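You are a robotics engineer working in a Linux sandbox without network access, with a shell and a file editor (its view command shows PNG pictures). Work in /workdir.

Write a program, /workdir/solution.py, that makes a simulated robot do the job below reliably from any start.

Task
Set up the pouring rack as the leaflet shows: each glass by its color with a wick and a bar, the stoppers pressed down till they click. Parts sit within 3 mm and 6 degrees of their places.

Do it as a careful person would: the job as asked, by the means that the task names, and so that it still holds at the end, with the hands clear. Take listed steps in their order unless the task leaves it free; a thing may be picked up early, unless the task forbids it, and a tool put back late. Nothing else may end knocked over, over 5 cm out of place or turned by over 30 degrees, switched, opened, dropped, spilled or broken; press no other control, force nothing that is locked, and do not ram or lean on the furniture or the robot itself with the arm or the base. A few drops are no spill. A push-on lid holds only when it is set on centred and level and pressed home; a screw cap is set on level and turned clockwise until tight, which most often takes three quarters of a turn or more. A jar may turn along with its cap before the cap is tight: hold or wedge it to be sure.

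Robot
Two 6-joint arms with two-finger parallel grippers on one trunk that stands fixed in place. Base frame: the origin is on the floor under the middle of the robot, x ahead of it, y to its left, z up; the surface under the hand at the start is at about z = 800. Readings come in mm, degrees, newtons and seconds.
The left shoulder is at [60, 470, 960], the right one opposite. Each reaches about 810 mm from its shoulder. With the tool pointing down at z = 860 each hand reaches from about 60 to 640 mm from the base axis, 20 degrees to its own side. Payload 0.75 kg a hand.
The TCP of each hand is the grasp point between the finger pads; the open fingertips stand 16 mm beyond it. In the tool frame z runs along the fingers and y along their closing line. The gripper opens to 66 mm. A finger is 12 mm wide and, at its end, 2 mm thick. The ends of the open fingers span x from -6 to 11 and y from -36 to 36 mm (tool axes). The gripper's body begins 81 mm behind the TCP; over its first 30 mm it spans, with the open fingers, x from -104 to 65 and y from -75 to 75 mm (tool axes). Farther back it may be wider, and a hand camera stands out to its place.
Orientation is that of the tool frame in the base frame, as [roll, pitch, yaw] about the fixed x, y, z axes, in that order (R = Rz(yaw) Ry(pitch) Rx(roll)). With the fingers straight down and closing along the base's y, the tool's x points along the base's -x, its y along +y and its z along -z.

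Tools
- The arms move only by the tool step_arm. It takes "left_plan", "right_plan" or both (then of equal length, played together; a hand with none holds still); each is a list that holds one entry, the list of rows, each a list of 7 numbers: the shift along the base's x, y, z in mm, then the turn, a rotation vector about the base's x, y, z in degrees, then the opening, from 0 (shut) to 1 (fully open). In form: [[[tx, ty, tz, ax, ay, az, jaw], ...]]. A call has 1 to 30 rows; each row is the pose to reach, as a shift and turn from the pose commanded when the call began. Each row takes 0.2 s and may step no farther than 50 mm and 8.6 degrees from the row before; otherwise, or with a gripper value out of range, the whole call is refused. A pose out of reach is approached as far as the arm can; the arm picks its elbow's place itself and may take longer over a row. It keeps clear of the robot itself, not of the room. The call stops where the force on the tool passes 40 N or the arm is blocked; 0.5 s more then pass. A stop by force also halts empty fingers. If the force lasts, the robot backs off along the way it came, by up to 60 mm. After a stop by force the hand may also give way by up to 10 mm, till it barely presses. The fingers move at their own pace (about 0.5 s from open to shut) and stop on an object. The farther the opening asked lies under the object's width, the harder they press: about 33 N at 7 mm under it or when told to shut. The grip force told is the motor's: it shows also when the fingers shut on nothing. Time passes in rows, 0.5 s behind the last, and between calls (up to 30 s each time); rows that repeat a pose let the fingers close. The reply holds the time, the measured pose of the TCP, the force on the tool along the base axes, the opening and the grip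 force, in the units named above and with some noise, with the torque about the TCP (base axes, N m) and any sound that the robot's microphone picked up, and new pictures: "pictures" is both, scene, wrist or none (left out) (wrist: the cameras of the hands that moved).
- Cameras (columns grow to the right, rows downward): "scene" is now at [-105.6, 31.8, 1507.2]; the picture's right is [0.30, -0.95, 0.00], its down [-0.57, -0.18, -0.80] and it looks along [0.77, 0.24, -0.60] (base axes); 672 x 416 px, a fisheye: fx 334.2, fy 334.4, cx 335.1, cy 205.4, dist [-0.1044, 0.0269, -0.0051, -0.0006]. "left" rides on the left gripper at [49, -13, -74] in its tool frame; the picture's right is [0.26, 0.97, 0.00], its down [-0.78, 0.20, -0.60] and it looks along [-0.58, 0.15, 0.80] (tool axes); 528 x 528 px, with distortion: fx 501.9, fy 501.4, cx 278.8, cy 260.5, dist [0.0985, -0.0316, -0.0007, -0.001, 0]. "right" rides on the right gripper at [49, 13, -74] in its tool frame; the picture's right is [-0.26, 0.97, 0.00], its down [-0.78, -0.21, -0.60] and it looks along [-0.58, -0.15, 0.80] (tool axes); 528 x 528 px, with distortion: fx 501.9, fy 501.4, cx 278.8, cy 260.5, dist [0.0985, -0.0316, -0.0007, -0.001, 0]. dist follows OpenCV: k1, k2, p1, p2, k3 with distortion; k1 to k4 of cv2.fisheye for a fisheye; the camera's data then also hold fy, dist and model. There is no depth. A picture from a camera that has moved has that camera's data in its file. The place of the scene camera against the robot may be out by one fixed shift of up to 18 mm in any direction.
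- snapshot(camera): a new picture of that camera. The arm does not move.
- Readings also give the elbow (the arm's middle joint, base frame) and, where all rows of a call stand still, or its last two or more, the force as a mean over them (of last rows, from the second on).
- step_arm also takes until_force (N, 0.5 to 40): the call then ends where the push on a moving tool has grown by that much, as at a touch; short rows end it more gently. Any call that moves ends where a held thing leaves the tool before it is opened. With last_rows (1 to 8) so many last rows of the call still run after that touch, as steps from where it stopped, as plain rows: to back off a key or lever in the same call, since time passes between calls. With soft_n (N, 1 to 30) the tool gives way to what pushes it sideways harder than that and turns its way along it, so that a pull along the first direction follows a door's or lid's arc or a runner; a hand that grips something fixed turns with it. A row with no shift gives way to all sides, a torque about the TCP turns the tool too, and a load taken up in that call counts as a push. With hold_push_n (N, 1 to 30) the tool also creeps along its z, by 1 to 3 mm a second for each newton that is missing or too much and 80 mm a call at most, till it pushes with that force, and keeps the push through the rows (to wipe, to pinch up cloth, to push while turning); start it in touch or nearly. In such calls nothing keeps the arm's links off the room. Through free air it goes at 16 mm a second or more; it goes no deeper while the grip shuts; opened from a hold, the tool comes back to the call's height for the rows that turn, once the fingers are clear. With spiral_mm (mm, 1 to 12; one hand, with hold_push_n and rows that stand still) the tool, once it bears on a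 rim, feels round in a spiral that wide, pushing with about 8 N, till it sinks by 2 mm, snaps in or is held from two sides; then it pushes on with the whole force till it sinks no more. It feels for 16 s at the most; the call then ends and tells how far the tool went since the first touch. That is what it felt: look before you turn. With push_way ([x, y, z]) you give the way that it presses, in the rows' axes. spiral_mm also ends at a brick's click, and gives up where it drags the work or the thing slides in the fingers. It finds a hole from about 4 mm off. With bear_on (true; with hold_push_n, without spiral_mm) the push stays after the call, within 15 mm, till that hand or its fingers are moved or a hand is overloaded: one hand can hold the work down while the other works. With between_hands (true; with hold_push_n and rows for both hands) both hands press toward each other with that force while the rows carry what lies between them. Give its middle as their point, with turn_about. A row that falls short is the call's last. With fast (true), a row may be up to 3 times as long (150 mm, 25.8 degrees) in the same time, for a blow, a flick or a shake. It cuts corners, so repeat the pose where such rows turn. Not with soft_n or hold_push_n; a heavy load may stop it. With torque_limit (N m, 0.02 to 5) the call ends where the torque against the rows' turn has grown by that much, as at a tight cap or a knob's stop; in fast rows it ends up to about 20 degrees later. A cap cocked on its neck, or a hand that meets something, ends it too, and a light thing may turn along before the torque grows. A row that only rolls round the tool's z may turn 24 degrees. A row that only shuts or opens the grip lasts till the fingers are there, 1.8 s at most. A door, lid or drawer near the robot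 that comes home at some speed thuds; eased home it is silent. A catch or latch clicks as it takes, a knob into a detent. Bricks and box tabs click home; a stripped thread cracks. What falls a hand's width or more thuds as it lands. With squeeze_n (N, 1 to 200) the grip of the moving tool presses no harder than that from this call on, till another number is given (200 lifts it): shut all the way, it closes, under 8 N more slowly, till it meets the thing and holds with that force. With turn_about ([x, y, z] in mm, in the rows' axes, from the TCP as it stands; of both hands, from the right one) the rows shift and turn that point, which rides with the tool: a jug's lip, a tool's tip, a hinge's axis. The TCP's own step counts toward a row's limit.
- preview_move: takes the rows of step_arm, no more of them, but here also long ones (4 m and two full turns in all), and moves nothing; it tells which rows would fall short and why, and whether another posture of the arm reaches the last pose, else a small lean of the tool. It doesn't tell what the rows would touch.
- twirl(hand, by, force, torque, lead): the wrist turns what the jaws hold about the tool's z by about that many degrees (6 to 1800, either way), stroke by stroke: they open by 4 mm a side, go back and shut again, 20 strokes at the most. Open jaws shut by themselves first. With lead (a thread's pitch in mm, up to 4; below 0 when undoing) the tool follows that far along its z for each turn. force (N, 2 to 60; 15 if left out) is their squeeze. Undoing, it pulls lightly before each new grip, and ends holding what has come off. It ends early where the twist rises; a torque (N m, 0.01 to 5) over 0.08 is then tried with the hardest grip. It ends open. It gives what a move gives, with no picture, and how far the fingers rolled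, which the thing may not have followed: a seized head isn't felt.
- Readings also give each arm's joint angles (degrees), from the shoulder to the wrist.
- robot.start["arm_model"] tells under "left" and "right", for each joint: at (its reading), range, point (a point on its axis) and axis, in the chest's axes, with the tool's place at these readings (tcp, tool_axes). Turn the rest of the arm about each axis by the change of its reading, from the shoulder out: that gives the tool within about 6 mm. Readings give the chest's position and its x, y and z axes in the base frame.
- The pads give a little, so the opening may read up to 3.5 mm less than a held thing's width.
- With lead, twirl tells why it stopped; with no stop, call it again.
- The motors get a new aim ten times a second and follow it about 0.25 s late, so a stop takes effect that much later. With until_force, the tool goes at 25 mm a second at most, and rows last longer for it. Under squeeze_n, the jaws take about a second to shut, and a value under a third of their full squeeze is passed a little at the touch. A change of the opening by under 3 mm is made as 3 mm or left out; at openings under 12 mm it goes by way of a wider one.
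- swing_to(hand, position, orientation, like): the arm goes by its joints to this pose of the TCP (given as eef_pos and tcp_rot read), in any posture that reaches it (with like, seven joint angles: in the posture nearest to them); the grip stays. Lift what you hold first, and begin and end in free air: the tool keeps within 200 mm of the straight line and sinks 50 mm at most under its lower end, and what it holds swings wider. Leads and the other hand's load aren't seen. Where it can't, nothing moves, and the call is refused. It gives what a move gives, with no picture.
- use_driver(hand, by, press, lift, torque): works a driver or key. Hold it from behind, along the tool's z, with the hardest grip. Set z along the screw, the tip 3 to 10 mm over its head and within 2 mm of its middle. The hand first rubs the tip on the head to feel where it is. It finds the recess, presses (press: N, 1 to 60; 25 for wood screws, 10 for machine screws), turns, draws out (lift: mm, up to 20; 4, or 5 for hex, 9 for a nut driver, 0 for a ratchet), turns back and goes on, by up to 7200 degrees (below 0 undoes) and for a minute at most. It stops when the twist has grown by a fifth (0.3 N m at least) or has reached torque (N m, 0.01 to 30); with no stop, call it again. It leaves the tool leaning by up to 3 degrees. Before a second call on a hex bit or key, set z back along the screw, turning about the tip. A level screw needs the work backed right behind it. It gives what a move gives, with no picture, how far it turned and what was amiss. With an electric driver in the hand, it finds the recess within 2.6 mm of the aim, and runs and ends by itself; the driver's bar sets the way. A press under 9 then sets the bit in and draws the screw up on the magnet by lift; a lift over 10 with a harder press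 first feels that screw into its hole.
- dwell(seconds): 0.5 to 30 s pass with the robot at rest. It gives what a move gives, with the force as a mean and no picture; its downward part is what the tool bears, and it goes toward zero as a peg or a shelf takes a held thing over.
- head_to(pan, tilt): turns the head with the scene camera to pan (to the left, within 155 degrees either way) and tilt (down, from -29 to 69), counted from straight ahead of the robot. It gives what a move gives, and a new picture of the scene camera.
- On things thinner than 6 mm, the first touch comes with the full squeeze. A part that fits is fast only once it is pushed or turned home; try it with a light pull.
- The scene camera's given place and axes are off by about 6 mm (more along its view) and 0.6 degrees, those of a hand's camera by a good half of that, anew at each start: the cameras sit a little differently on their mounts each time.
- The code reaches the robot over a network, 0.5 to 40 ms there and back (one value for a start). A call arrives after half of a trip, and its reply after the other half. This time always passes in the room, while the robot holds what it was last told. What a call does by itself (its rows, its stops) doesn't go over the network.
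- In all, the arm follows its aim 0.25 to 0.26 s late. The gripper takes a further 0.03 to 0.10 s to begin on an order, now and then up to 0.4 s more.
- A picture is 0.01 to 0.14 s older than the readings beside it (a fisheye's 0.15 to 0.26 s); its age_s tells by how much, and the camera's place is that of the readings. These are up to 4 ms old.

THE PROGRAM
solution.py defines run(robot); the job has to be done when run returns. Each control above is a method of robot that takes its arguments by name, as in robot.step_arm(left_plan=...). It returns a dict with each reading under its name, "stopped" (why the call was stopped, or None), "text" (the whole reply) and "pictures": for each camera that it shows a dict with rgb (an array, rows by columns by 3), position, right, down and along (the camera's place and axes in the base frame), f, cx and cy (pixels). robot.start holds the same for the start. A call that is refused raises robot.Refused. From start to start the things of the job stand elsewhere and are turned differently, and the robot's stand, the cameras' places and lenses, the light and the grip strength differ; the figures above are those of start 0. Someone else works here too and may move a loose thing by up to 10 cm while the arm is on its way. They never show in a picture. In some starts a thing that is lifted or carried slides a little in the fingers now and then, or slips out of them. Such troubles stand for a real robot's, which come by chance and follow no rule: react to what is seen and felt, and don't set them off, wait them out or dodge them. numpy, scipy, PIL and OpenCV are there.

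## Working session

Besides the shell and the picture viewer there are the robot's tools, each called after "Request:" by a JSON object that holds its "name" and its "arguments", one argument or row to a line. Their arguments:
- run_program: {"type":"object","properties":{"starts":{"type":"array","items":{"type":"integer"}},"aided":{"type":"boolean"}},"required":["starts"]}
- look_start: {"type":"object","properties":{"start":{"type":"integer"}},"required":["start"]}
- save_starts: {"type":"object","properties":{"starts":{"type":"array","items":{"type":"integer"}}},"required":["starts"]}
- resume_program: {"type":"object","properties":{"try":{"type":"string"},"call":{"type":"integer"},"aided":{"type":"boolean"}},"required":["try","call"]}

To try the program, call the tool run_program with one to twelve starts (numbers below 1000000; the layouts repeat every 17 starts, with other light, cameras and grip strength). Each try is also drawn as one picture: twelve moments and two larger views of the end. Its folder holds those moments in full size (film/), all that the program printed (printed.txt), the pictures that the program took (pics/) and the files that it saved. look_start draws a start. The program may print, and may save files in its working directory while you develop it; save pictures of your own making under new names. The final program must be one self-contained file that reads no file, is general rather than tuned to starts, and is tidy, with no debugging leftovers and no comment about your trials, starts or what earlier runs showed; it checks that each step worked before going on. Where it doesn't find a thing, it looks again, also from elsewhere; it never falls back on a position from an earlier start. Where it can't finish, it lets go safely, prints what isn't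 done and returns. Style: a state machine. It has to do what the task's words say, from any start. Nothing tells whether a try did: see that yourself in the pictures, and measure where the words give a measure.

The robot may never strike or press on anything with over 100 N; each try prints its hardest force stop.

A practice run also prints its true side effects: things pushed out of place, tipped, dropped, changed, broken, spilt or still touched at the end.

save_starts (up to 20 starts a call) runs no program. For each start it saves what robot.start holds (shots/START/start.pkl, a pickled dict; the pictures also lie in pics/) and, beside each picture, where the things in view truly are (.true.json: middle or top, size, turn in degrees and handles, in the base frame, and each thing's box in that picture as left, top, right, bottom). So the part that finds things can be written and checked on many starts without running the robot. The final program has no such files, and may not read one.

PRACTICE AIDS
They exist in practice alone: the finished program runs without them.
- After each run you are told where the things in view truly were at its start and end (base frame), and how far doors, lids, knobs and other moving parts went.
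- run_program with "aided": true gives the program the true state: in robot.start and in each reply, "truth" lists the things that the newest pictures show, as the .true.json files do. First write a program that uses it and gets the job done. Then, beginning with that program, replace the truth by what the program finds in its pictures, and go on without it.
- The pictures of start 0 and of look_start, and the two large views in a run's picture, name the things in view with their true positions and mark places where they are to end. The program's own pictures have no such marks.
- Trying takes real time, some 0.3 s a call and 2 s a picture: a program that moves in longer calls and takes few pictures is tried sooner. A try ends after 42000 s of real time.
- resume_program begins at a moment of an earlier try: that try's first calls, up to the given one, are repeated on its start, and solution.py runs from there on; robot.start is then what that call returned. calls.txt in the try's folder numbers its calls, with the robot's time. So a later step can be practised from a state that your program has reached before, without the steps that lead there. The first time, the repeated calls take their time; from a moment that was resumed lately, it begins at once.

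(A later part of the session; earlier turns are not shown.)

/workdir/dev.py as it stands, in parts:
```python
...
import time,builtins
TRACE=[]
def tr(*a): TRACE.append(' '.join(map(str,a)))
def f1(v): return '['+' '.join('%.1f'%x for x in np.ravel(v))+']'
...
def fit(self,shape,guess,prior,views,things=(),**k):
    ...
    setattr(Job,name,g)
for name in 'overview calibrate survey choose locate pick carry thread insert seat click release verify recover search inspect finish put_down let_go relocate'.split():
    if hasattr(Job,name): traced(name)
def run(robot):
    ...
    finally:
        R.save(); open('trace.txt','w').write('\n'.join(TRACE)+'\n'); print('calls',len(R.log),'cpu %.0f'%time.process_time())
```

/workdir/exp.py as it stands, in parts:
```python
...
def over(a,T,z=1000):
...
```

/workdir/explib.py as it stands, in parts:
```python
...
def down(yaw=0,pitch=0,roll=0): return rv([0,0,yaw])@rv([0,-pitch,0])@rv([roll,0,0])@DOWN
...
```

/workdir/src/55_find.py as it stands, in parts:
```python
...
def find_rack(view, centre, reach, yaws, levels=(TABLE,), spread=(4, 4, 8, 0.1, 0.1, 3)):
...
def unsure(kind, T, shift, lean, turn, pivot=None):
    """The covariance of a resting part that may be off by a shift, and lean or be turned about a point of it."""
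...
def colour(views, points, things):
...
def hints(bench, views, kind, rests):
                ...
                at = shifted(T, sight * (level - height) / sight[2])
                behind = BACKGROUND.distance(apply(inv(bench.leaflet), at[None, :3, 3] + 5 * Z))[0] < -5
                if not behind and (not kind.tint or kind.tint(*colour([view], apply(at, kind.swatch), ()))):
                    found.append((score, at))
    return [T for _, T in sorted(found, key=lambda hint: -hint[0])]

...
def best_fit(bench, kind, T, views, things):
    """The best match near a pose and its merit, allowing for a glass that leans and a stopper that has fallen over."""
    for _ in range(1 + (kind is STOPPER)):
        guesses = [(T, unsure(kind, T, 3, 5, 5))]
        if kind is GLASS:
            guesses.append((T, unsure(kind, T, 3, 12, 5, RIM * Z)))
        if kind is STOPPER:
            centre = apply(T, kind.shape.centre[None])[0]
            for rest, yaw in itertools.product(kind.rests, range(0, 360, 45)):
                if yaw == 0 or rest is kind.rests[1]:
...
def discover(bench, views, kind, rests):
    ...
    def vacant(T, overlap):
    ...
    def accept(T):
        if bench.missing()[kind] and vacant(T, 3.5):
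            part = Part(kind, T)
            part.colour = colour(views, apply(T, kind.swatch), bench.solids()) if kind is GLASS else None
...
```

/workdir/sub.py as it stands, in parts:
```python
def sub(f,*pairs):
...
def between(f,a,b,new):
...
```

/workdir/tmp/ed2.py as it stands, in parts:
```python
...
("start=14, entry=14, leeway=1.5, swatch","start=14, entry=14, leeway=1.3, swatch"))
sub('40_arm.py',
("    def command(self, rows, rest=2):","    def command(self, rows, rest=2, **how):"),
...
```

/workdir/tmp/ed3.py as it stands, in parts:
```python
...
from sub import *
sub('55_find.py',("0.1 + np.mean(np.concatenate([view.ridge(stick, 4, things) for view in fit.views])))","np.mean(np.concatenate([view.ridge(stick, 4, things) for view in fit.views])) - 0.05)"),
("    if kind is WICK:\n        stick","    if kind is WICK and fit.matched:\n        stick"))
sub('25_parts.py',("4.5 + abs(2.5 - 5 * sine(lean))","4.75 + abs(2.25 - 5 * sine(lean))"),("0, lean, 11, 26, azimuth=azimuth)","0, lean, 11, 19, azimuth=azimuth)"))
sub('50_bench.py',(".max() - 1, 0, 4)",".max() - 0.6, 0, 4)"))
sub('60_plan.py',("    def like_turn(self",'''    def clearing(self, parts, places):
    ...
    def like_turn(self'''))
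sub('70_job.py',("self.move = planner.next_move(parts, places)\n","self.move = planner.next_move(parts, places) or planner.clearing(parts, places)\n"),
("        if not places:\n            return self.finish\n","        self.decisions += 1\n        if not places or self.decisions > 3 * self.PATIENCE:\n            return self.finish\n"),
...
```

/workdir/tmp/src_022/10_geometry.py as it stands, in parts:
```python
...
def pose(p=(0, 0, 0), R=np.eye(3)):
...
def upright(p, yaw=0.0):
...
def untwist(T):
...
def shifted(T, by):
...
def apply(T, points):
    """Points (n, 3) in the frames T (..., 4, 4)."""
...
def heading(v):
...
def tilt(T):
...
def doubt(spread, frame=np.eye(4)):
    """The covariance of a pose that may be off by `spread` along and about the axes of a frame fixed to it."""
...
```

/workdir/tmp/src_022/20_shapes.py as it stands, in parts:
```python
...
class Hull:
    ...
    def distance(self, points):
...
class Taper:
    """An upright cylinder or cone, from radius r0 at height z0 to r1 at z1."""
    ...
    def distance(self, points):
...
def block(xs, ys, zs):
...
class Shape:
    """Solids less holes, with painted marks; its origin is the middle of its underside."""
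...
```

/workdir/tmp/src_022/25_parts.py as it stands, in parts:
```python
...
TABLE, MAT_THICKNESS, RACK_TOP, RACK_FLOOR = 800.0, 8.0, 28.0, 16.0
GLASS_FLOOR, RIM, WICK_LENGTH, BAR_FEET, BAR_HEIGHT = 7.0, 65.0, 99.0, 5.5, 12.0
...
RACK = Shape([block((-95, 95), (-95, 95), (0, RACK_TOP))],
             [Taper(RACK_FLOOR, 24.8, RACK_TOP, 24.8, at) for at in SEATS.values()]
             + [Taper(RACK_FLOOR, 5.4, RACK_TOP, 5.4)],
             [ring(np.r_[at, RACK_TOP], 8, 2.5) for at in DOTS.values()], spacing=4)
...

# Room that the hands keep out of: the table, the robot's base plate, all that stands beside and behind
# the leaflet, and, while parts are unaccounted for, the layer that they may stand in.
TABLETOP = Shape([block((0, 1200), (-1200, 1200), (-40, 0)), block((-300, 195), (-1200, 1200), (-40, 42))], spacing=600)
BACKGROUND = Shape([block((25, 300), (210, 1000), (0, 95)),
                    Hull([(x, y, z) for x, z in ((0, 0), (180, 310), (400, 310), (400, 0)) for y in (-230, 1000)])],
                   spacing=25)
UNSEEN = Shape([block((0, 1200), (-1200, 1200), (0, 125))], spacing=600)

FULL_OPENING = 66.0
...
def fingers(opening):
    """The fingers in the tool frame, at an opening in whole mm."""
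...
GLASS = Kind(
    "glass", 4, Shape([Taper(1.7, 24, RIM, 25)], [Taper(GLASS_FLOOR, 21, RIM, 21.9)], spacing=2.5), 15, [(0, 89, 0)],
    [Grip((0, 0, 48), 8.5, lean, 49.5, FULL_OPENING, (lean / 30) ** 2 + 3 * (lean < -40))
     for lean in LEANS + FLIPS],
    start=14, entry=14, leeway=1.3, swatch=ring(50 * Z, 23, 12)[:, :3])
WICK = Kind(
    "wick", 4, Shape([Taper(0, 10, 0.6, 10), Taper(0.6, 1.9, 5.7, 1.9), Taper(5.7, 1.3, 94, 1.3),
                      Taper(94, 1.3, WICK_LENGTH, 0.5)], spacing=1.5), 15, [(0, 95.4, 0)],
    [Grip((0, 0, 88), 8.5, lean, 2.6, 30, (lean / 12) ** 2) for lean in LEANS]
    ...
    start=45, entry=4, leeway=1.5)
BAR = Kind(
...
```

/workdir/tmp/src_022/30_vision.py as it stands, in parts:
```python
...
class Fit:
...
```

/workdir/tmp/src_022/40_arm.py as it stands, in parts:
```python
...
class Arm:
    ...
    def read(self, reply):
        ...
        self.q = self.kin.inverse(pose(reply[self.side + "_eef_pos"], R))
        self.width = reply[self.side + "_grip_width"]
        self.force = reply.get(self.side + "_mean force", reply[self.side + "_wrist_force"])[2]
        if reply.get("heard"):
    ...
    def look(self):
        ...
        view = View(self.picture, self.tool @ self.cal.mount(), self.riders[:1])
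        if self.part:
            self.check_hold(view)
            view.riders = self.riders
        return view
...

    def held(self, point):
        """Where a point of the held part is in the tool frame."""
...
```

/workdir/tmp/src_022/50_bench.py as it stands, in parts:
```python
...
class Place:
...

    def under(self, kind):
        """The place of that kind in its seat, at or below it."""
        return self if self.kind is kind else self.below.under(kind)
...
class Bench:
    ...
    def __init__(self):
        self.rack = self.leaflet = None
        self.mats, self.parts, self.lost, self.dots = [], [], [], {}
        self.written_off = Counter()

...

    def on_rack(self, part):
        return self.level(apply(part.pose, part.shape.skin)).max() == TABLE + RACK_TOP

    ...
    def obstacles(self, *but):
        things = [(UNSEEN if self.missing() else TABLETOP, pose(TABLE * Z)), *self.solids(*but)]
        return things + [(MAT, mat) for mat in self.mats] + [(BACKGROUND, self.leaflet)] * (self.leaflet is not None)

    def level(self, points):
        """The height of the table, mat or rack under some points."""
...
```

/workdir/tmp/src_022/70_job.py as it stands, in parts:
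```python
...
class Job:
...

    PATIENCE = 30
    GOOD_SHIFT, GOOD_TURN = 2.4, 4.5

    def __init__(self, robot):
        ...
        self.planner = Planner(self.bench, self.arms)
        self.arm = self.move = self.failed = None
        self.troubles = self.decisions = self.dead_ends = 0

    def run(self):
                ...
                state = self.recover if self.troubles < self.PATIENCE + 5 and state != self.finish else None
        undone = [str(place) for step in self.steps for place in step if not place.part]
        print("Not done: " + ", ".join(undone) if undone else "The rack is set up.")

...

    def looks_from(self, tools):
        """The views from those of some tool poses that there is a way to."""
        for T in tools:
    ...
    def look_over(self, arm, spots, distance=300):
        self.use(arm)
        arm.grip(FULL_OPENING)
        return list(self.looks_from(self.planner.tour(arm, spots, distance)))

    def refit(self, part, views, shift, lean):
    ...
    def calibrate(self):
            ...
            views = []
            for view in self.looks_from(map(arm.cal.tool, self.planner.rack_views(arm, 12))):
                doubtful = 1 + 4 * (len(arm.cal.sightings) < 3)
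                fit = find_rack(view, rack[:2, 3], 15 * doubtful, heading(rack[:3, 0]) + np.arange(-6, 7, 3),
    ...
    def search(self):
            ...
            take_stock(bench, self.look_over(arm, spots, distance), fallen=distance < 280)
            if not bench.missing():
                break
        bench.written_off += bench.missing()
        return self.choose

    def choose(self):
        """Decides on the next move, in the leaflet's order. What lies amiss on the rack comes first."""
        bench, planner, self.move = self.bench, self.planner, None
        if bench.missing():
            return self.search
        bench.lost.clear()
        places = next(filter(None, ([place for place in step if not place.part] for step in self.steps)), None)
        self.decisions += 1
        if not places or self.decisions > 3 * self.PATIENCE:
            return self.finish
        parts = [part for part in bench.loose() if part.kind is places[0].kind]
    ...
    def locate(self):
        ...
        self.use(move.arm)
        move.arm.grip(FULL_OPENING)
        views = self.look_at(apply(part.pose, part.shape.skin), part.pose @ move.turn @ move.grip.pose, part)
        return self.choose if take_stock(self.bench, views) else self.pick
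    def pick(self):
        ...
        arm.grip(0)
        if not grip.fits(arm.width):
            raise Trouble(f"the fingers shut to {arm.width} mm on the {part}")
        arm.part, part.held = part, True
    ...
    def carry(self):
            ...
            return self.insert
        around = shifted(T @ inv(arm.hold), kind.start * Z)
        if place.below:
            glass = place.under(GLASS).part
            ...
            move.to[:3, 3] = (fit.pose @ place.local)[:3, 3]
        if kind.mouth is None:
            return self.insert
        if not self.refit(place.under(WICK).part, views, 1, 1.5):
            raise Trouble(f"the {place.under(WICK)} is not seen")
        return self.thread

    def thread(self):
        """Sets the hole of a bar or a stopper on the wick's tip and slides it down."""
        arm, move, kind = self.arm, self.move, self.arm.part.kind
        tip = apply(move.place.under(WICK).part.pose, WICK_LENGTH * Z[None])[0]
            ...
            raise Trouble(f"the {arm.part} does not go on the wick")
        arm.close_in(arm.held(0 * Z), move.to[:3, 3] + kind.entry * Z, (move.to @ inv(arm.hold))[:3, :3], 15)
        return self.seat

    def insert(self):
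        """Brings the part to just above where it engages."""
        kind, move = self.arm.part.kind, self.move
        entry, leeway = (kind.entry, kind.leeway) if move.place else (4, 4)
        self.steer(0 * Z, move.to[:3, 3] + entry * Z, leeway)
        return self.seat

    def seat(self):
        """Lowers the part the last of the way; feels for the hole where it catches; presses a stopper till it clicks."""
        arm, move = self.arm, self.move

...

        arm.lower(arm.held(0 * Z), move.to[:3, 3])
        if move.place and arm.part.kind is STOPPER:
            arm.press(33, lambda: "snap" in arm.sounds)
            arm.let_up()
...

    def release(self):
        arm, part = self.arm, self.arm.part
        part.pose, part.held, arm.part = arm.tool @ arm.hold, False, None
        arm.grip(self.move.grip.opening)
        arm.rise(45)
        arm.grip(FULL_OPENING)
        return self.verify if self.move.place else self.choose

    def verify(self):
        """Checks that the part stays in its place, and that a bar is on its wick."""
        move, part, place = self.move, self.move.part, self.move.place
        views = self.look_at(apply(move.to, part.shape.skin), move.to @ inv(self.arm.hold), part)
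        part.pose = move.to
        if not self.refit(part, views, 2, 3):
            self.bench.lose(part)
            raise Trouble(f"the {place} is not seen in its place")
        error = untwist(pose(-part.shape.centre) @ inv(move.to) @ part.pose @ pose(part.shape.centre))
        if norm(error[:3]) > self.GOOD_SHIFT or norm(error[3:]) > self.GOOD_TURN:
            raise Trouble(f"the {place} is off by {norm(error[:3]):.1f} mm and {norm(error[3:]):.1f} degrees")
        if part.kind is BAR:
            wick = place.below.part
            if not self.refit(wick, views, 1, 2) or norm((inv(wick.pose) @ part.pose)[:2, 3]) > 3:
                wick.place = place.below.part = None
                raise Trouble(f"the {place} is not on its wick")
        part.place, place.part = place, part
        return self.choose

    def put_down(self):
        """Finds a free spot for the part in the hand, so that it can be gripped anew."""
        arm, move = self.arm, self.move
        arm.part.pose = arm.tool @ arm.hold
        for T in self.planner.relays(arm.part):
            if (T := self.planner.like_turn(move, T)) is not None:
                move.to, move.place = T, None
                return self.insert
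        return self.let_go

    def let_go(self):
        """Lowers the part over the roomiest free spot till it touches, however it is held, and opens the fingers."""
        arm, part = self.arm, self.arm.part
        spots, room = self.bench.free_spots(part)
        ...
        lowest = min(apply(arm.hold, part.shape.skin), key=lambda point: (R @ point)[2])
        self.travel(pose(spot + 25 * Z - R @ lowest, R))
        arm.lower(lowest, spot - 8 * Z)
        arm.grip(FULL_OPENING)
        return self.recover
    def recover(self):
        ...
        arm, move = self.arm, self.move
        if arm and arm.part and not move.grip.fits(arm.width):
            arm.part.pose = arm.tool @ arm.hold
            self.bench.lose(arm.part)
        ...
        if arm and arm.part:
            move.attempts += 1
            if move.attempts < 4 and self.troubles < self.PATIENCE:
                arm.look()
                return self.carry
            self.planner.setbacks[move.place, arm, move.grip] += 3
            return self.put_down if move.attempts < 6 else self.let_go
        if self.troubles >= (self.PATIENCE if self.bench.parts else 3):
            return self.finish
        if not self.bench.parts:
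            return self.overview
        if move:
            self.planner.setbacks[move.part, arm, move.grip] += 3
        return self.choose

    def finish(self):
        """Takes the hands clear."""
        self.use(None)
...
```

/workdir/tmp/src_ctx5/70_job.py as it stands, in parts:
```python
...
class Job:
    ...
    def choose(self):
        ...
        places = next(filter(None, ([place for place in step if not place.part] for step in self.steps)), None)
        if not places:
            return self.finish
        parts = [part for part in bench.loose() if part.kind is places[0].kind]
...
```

```bash
cd /workdir && python3 - <<'E'
from sub import *
sub('25_parts.py',
('''# Room that the hands keep out of: the table, the robot's base plate, all that stands beside and behind
# the leaflet, and, while parts are unaccounted for, the layer that they may stand in.
''','''# Room that the hands keep out of: the table, the robot's base plate, all that stands beside and behind
# the leaflet, a berth round the marker, which tips at a touch, and, while parts are unaccounted for, the
# layer that they may stand in.
'''),
('''UNSEEN = Shape(''','''BERTH = Shape([Taper(0, 10, 77, 10), block((-23, 23), (-12, 12), (70, 104))], spacing=6)
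UNSEEN = Shape('''))
sub('40_arm.py',
('''        self.width = reply[self.side + "_grip_width"]
''','''        self.width, self.clock = reply[self.side + "_grip_width"], reply["clock"]
'''))
sub('50_bench.py',
('''    def under(self, kind):
''','''    def fill(self, part):
        self.part, part.place = part, self

    def vacate(self):
        self.part.place, self.part = None, None

    def under(self, kind):
'''),
('''        self.mats, self.parts, self.lost, self.dots = [], [], [], {}
''','''        self.mats, self.parts, self.lost, self.empty_grips, self.dots = [], [], [], [], {}
'''),
('''    def on_rack(self, part):
''','''    def phantom(self, kind, T):
        """Whether the fingers have twice shut on nothing where such a part seemed to be."""
        return sum(other is kind and norm((where - T)[:3, 3]) < 15 for other, where in self.empty_grips) > 1

    def in_front(self, points):
        """Which points lie over the table, and not beside or behind the leaflet."""
        beyond = BACKGROUND.distance(apply(inv(self.leaflet), points)) < -5
        return ~beyond & (points[:, 0] > min(mat[0, 3] for mat in self.mats) - 150)

    def on_rack(self, part):
'''),
('''*self.solids(*but)]
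''','''*self.solids(*but)]
        things += [(BERTH, part.pose) for part in self.loose()
                   if part.kind is MARKER and part not in but and tilt(part.pose) < 10]
'''))
sub('55_find.py',
('''                behind = BACKGROUND.distance(apply(inv(bench.leaflet), at[None, :3, 3] + 5 * Z))[0] < -5
                if not behind and (not kind.tint or kind.tint(*colour([view], apply(at, kind.swatch), ()))):
''','''                tinted = not kind.tint or kind.tint(*colour([view], apply(at, kind.swatch), ()))
                if tinted and bench.in_front(apply(at, kind.shape.centre[None]))[0]:
'''),
('''        if bench.missing()[kind] and vacant(T, 3.5):
''','''        if bench.missing()[kind] and vacant(T, 3.5) and not bench.phantom(kind, T):
'''),
('''    """The best match near a pose and its merit, allowing for a glass that leans and a stopper that has fallen over."""
''','''    """The best match near a pose and its merit, allowing for parts that lean and a stopper that has fallen over."""
'''),
('''        if kind is GLASS:
            guesses.append((T, unsure(kind, T, 3, 12, 5, RIM * Z)))
''','''        if kind is GLASS:
            guesses.append((T, unsure(kind, T, 3, 12, 5, RIM * Z)))
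        if kind is WICK and bench.on_rack(Part(kind, T)):
            guesses.append((T, unsure(kind, T, 3, 12, 5, 0 * Z)))
'''))
sub('70_job.py',
('''    PATIENCE = 30
    GOOD_SHIFT, GOOD_TURN = 2.4, 4.5
''','''    PATIENCE, TIME_LIMIT = 30, 4000
    GOOD_SHIFT, GOOD_HEIGHT, GOOD_TURN = 2.3, 3.0, 4.5
'''),
('''        self.arm = self.move = self.failed = None
        self.troubles = self.decisions = self.dead_ends = 0
''','''        self.arm = self.move = self.failed = self.doubted = None
        self.troubles, self.dead_ends, self.amiss = 0, 0, []
'''),
('''for place in step if not place.part]
        print(''','''for place in step if not place.part or place in self.amiss]
        print('''),
('''    def looks_from(self, tools):
''','''    def open_wide(self):
        """Opens the fingers all the way, after rising to where there is room for that."""
        arm, heights = self.arm, np.arange(0, 151, 25)
        if arm.opening < FULL_OPENING:
            bodies = [(fingers(round(FULL_OPENING)), np.eye(4), 10)]
            room = np.isfinite(crowding(arm.raised(arm.tool, heights), bodies, self.bench.obstacles()))
            if room.argmax():
                arm.rise(heights[room.argmax()])
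            arm.grip(FULL_OPENING)

    def looks_from(self, tools):
'''),
('''        self.use(arm)
        arm.grip(FULL_OPENING)
        return list(self.looks_from(self.planner.tour(arm, spots, distance)))
''','''        """Views of all that stands on some spots."""
        self.use(arm)
        self.open_wide()
        return list(self.looks_from(self.planner.tour(arm, spots[self.bench.in_front(spots)], distance)))

    def look_at_rack(self, count):
        return self.looks_from(map(self.arm.cal.tool, self.planner.rack_views(self.arm, count)))
'''),
('''            for view in self.looks_from(map(arm.cal.tool, self.planner.rack_views(arm, 12))):
''','''            for view in self.look_at_rack(12):
'''),
('''            if not bench.missing():
                break
''','''            if not bench.missing() or self.arm.clock > self.TIME_LIMIT:
                break
'''),
('''    def choose(self):
''','''    def audit(self):
        """Finds the rack anew, and counts as lost what is no longer seen in the seat that is in doubt."""
        bench, place, self.doubted = self.bench, self.doubted, None
        self.open_wide()
        views, yaws = list(self.look_at_rack(5)), heading(bench.rack[:3, 0]) + np.arange(-40, 41, 4)
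        fits = [Fit(RACK, find_rack(view, bench.rack[:2, 3], 120, yaws).pose, doubt([2, 2, 1, 0.1, 0.1, 1]), views)
                for view in views]
        if fits and (fit := max(fits, key=lambda fit: fit.matched)).matched > 0.45:
            moved = upright([*fit.pose[:2, 3], TABLE], heading(fit.pose[:3, 0])) @ inv(bench.rack)
            bench.rack = moved @ bench.rack
            for part in bench.parts:
                part.pose = moved @ part.pose if part.place else part.pose
        above = []
        while place := place.below:
            above.append(place)
            if place.part and not self.refit(place.part, views, 3, 4):
                bench.lose(place.part)
                while above:
                    above.pop().vacate()
        return self.choose

    def choose(self):
'''),
('''        if bench.missing():
            return self.search
''','''        if self.arm.clock > self.TIME_LIMIT:
            return self.finish
        if self.doubted:
            return self.audit
        if bench.missing():
            return self.search
'''),
('''        self.decisions += 1
        if not places or self.decisions > 3 * self.PATIENCE:
''','''        if not places:
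'''),
('''        move.arm.grip(FULL_OPENING)
        views''','''        self.open_wide()
        views'''),
('''        if not grip.fits(arm.width):
            raise''','''        if arm.width < 1:
            self.bench.empty_grips.append((part.kind, part.pose))
        if not grip.fits(arm.width):
            raise'''),
('''        around = shifted(T @ inv(arm.hold), kind.start * Z)
''','''        around, self.doubted = shifted(T @ inv(arm.hold), kind.start * Z), place
'''),
('''        if kind.mouth is None:
            return self.insert
        if not self.refit(place.under(WICK).part, views, 1, 1.5):
            raise Trouble(f"the {place.under(WICK)} is not seen")
        return self.thread
''','''        if kind.mouth is not None and not self.refit(place.under(WICK).part, views, 1, 1.5):
            raise Trouble(f"the {place.under(WICK)} is not seen")
        self.doubted = None
        return self.insert if kind.mouth is None else self.thread
'''),
('''        """Sets the hole of a bar or a stopper on the wick's tip and slides it down."""
''','''        """Sets the hole of a bar or a stopper on the wick's tip."""
'''),
('''        arm.close_in(arm.held(0 * Z), move.to[:3, 3] + kind.entry * Z, (move.to @ inv(arm.hold))[:3, :3], 15)
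        return self.seat
''','''        return self.slide

    def slide(self):
        """Slides the part down the wick; a bar again, if it does not come to lie centred."""
        arm, to, kind = self.arm, self.move.to, self.arm.part.kind
        for _ in range(3):
            arm.close_in(arm.held(0 * Z), to[:3, 3] + kind.entry * Z, (to @ inv(arm.hold))[:3, :3], 15)
            arm.lower(arm.held(0 * Z), to[:3, 3])
            if kind is STOPPER or norm(arm.off(arm.held(0 * Z), to[:3, 3])[:2]) < 1.4:
                break
        return self.seat
'''),
('''        self.steer(0 * Z, move.to[:3, 3] + entry * Z, leeway)
''','''        self.steer(0 * Z, move.to[:3, 3] + entry * Z, leeway)
        self.arm.lower(self.arm.held(0 * Z), move.to[:3, 3])
'''),
('''        """Brings the part to just above where it engages."""
''','''        """Brings the part to just above where it engages, and lowers it from there."""
'''),
('''        """Lowers the part the last of the way; feels for the hole where it catches; presses a stopper till it clicks."""
''','''        """Presses the part home: a stopper till it clicks, others lightly, feeling for the hole where they catch."""
'''),
('''        arm.lower(arm.held(0 * Z), move.to[:3, 3])
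        if move.place and arm.part.kind is STOPPER:
''','''        if move.place and arm.part.kind is STOPPER:
'''))
between('70_job.py','    def release(self):','    def put_down(self):','''    def release(self):
        """Lets the part go and draws the fingers back."""
        arm, move, part = self.arm, self.move, self.move.part
        part.pose, part.held, arm.part = arm.tool @ arm.hold, False, None
        if move.place:
            move.place.fill(part)
        arm.grip(move.grip.opening)
        arm.rise(45)
        return self.verify if move.place else self.choose

    def verify(self):
        """Checks that the part stays in its place, and that a bar is on its wick. Else it is to be set anew.

        A stopper that has clicked is fast on its wick and cannot be.
        """
        move, part, place = self.move, self.move.part, self.move.place
        self.open_wide()
        views = self.look_at(apply(move.to, part.shape.skin), move.to @ inv(self.arm.hold), part)
        part.pose = move.to
        seen = self.refit(part, views, 2, 3)
        error = untwist(pose(-part.shape.centre) @ inv(move.to) @ part.pose @ pose(part.shape.centre))
        shift, height, turn = norm(error[:2]), abs(error[2]), norm(error[3:])
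        if part.kind is STOPPER:
            self.amiss += [place] * (not seen or shift > 3)
        elif not seen:
            place.vacate()
            self.bench.lose(part)
            raise Trouble(f"the {place} is not seen in its place")
        elif shift > self.GOOD_SHIFT or height > self.GOOD_HEIGHT or turn > self.GOOD_TURN:
            place.vacate()
            raise Trouble(f"the {place} is off by {np.hypot(shift, height):.1f} mm and {turn:.1f} degrees")
        elif part.kind is BAR:
            wick = place.below.part
            if not self.refit(wick, views, 1, 2) or norm((inv(wick.pose) @ part.pose)[:2, 3]) > 3:
                place.vacate()
                self.doubted = place
                raise Trouble(f"the {place} is not on its wick")
        return self.choose

''')
sub('70_job.py',
('''        self.travel(pose(spot + 25 * Z - R @ lowest, R))
        arm.lower(lowest, spot - 8 * Z)
''','''        self.travel(pose(spot + 40 * Z - R @ lowest, R))
        arm.close_in(lowest, spot + 12 * Z, R, 18)
        arm.lower(lowest, spot - 6 * Z)
'''),
('''        if arm and arm.part and not move.grip.fits(arm.width):
''','''        if arm and arm.part and arm.part.kind is STOPPER and "snap" in arm.sounds:
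            return self.release
        if arm and arm.part and not move.grip.fits(arm.width):
'''),
('''            move.attempts += 1
            if move.attempts < 4 and self.troubles < self.PATIENCE:
                arm.look()
                return self.carry
            self.planner.setbacks[move.place, arm, move.grip] += 3
            return self.put_down if move.attempts < 6 else self.let_go
''','''            move.attempts += 2 if self.doubted and move.place else 1
            if move.attempts > 6 or self.troubles >= self.PATIENCE:
                return self.let_go
            if move.attempts < 4:
                arm.look()
                return self.carry
            self.planner.setbacks[move.place, arm, move.grip] += 3
            return self.put_down
        if self.failed == self.release and move.place:
            return self.verify
'''),
('''            self.planner.setbacks[move.part, arm, move.grip] += 3
        return self.choose
''','''            self.planner.setbacks[move.part, arm, move.grip] += 3
            if move.part in self.bench.loose() and self.bench.phantom(move.part.kind, move.part.pose):
                self.bench.lose(move.part)
        return self.choose
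'''))
sub('/workdir/dev.py',("'overview calibrate survey choose locate pick carry thread insert seat click release verify recover search inspect finish put_down let_go relocate'","'overview calibrate survey choose locate pick carry thread slide insert seat release verify recover search audit finish put_down let_go'"),
("def tr(*a): TRACE.append(' '.join(map(str,a)))","def tr(*a): print(*a,file=TRACE,flush=True)"),
("TRACE=[]","TRACE=open('trace.txt','w')"),
("R.save(); open('trace.txt','w').write('\\n'.join(TRACE)+'\\n'); print('calls',len(R.log),'cpu %.0f'%time.process_time())","R.save(); import resource; print('calls',len(R.log),'cpu %.0f'%time.process_time(),'MB',resource.getrusage(0).ru_maxrss>>10)"))
open('rec.py','w').write('''import pickle,glob,json
class Rec:
    """dev: records all replies; replays those of an earlier run up to a call"""
    def __init__(s,robot,replay=None):
        s.robot=robot; s.start=robot.start; s.Refused=robot.Refused; s.tag=''; s.old=[]
        if replay:
            d=f'/workdir/runs/{replay[0]}'; s.old=pickle.load(open(d+'/log.pkl','rb'))[:replay[1]+1]; s.start=s.old[0][2]
            s.index=[(json.load(open(j)),j[:-4]+'png') for j in glob.glob(d+'/pics/*.json') if 'true' not in j]
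        s.log=[('start',{},dict(s.start),'')]
    def full(s,p):
        return p if 'rgb' in p else {**p,'rgb':cv2.imread([f for j,f in s.index if j['position']==list(p['position']) and j.get('age_s')==p.get('age_s')][0])[...,::-1].copy()}
    def __getattr__(s,name):
        def call(**kw):
            if len(s.log)<len(s.old):
                n,_,r,_=s.old[len(s.log)]; assert n==name,(len(s.log),n,name)
                r={**r,'pictures':{k:s.full(p) for k,p in r.get('pictures',{}).items()}}
            else: r=getattr(s.robot,name)(**kw)
            lean={k:{**{a:b for a,b in p.items() if a!='rgb'},'jpg':1} for k,p in r.get('pictures',{}).items()}
            s.log.append((name,kw,{**r,'pictures':lean},s.tag)); return r
        return call
    def save(s): pickle.dump(s.log,open('log.pkl','wb'))
np.set_printoptions(suppress=True,linewidth=200,precision=2)
''')
E
sed -i 's/\^inspect/^audit/' tmp/cs.sh; python3 build.py rec.py dev.py; cd tmp; export OMP_NUM_THREADS=1 OPENBLAS_NUM_THREADS=1; (python3 sim.py 0,1,2,3,4,5,6,7,8 > s1.txt &  python3 sim.py 9,10,11,12,13,14,15,16 > s2.txt; wait); cat s1.txt s2.txt | sed -E 's/ [gwbsm][LR]-?[0-9]+>(te|pi|pu|ye)\([0-3],[0-3]\)/./g'
```

```text
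0: n=16 .... |.... |... bR0>[400, -370](2,2). |... | mR24>[412, 20](0,1) | 32s
1: n=15 .... |.... |.... |.. | mR0>[350, -74](0,0) | 24s
2: n=15 .... |.... |... bR0>[320, -370](2,2). |.. | mR8>[367, 32](0,1) | 31s
3: n=15 .... |.... |... bR0>[410, -280](2,1). |.. | mR8>[374, 25](0,1) | 32s
4: n=13 . gL24>[440, 40](0,0)... |. wL24>[340, 20](0,0).. wL24>[340, 20](0,0). |.... | | mR0>[430, -130](0,0) | 28s
5: n=15 .... | wL42>[370, -100](0,0).... |.... |.. | mR20>[430, 20](0,1) | 28s
6: n=15 .... |... wL12>[350, 40](0,0). |... bR0>[440, -360](2,2). |. sR0>[480, -292](2,1). | mR0>[420, -74](0,0) | 50s
7: n=15  gL24>[440, 10](0,1).. gL-30>[510, 10](0,1).. |. wL24>[340, 10](0,0) wL-30>[380, 0](0,0)... |.... |. sR0>[435, -375](3,1). | mR0>[435, -131](0,0) | 49s
8: n=15 .... |.... |.... |.. | mR0>[393, -27](0,1) | 23s
9: n=15 . gL0>[440, 90](0,0)... |. wL24>[340, 30](0,0).. wL12>[340, 30](0,0). |.... |.. | mR0>[429, -88](0,0) | 32s
10: n=14 .... |. wL0>[330, 110](0,0)... |.... |. | mR12>[434, -18](0,1) | 23s
11: n=15 .... |.. wL0>[350, 120](0,0).. |.... |. sR-48>[440, -330](4,2). | mR0>[401, -38](0,0) | 32s
12: n=15 .... |. wL0>[350, 130](0,0) wL-15>[440, 90](0,0)... |.... |.. | mR12>[443, -32](0,1) | 33s
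13: n=15 .... |.... |.... |. sR-90>[428, -270](5,1). | mR0>[357, -19](0,0) | 40s
14: n=15 .... |.... |... bR-30>[380, -380](2,2). |.. | mR8>[405, -25](0,0) | 34s
15: n=15 .... |. wL0>[340, 90](0,0)... |.... |. sR0>[365, -305](2,1). | mR8>[430, -30](0,1) | 41s
16: n=15 .... |... wL0>[300, 70](0,0). |.... |.. | mR0>[380, -80](0,0) | 26s/workdir/lib.py:607: RuntimeWarning: divide by zero encountered in divide
  share = np.minimum(0.5, 0.4 / norm(by_elbow - by_shoulder, axis=-1, keepdims=True))
/workdir/lib.py:607: RuntimeWarning: divide by zero encountered in divide
  share = np.minimum(0.5, 0.4 / norm(by_elbow - by_shoulder, axis=-1, keepdims=True))
```

```bash
cd /workdir && python3 - <<'E'
from sub import *
sub('40_arm.py',('np.minimum(0.5, 0.4 / norm(by_elbow - by_shoulder, axis=-1, keepdims=True))','0.4 / np.maximum(norm(by_elbow - by_shoulder, axis=-1, keepdims=True), 0.8)'),
('''    def held(self, point):''','''    def part_with(self):
        """Notes that it no longer holds its part, which is where it was last held."""
        part, self.part = self.part, None
        part.pose, part.held = self.tool @ self.hold, False
        return part

    def held(self, point):'''))
sub('50_bench.py',('''        self.part.place, self.part = None, None
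''','''        if self.part:
            self.part.place, self.part = None, None
'''))
sub('70_job.py',
('''        if self.arm.clock > self.TIME_LIMIT:
            return self.finish
        if self.doubted''','''        if self.troubles >= self.PATIENCE or self.arm.clock > self.TIME_LIMIT:
            return self.finish
        if self.doubted'''),
('''        arm, move, part = self.arm, self.move, self.move.part
        part.pose, part.held, arm.part = arm.tool @ arm.hold, False, None
        if move.place:
''','''        arm, move, part = self.arm, self.move, self.arm.part_with()
        if move.place:
'''),
('''        arm.grip(FULL_OPENING)
        return self.recover
''','''        self.bench.lose(arm.part_with())
        arm.grip(FULL_OPENING)
        arm.rise(45)
        return self.choose
'''),
('''            arm.part.pose = arm.tool @ arm.hold
            self.bench.lose(arm.part)
            arm.part = None
''','''            self.bench.lose(arm.part_with())
'''),
('''        if self.troubles >= (self.PATIENCE if self.bench.parts else 3):
            return self.finish
        if not self.bench.parts:
            return self.overview
''','''        if not self.bench.parts:
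            return self.overview if self.troubles < 3 else self.finish
'''))
E
python3 build.py rec.py dev.py; cd tmp; OMP_NUM_THREADS=1 OPENBLAS_NUM_THREADS=1 python3 b1.py 022_start25 021_start33 021_start26 021_start28; sed -n '/def recover/,$p' ../src/70_job.py
```

```text
2_start25 27v 37s | g 0.89 0.00 | b 0.81 0.00 | s 1.03 0.00 | m 0.96 0.00 | w 0.84 -0.00
1_start33 17v 30s | g 0.89 0.00 | b 0.83 0.00 | s 1.00 0.00 | m 0.00 0.55 MISS1 | w 0.83 0.39
1_start26 17v 23s | g 0.90 0.00 | b 0.77 0.00 | s 0.92 0.00 | m 0.96 0.00 | w 0.84 -0.00
1_start28 17v 43s | g 0.82 0.00 | b 0.67 0.55 | s 0.69 0.00 | m 0.85 0.37 | w 0.80 -0.00
    def recover(self):
        """Backs off, sees whether the part is still in the hand, and decides how to go on."""
        arm, move = self.arm, self.move
        if arm and arm.part and arm.part.kind is STOPPER and "snap" in arm.sounds:
            return self.release
        if arm and arm.part and not move.grip.fits(arm.width):
            self.bench.lose(arm.part_with())
        if arm:
            if move and not arm.part and arm.opening < move.grip.opening:
                arm.grip(move.grip.opening)
            arm.rise(45)
        if arm and arm.part:
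            move.attempts += 2 if self.doubted and move.place else 1
            if move.attempts > 6 or self.troubles >= self.PATIENCE:
                return self.let_go
            if move.attempts < 4:
                arm.look()
                return self.carry
            self.planner.setbacks[move.place, arm, move.grip] += 3
            return self.put_down
        if self.failed == self.release and move.place:
            return self.verify
        if not self.bench.parts:
            return self.overview if self.troubles < 3 else self.finish
        if move:
            self.planner.setbacks[move.part, arm, move.grip] += 3
            if move.part in self.bench.loose() and self.bench.phantom(move.part.kind, move.part.pose):
                self.bench.lose(move.part)
        return self.choose

    def finish(self):
        """Takes the hands clear."""
        self.use(None)


def run(robot):
    Job(robot).run()
```

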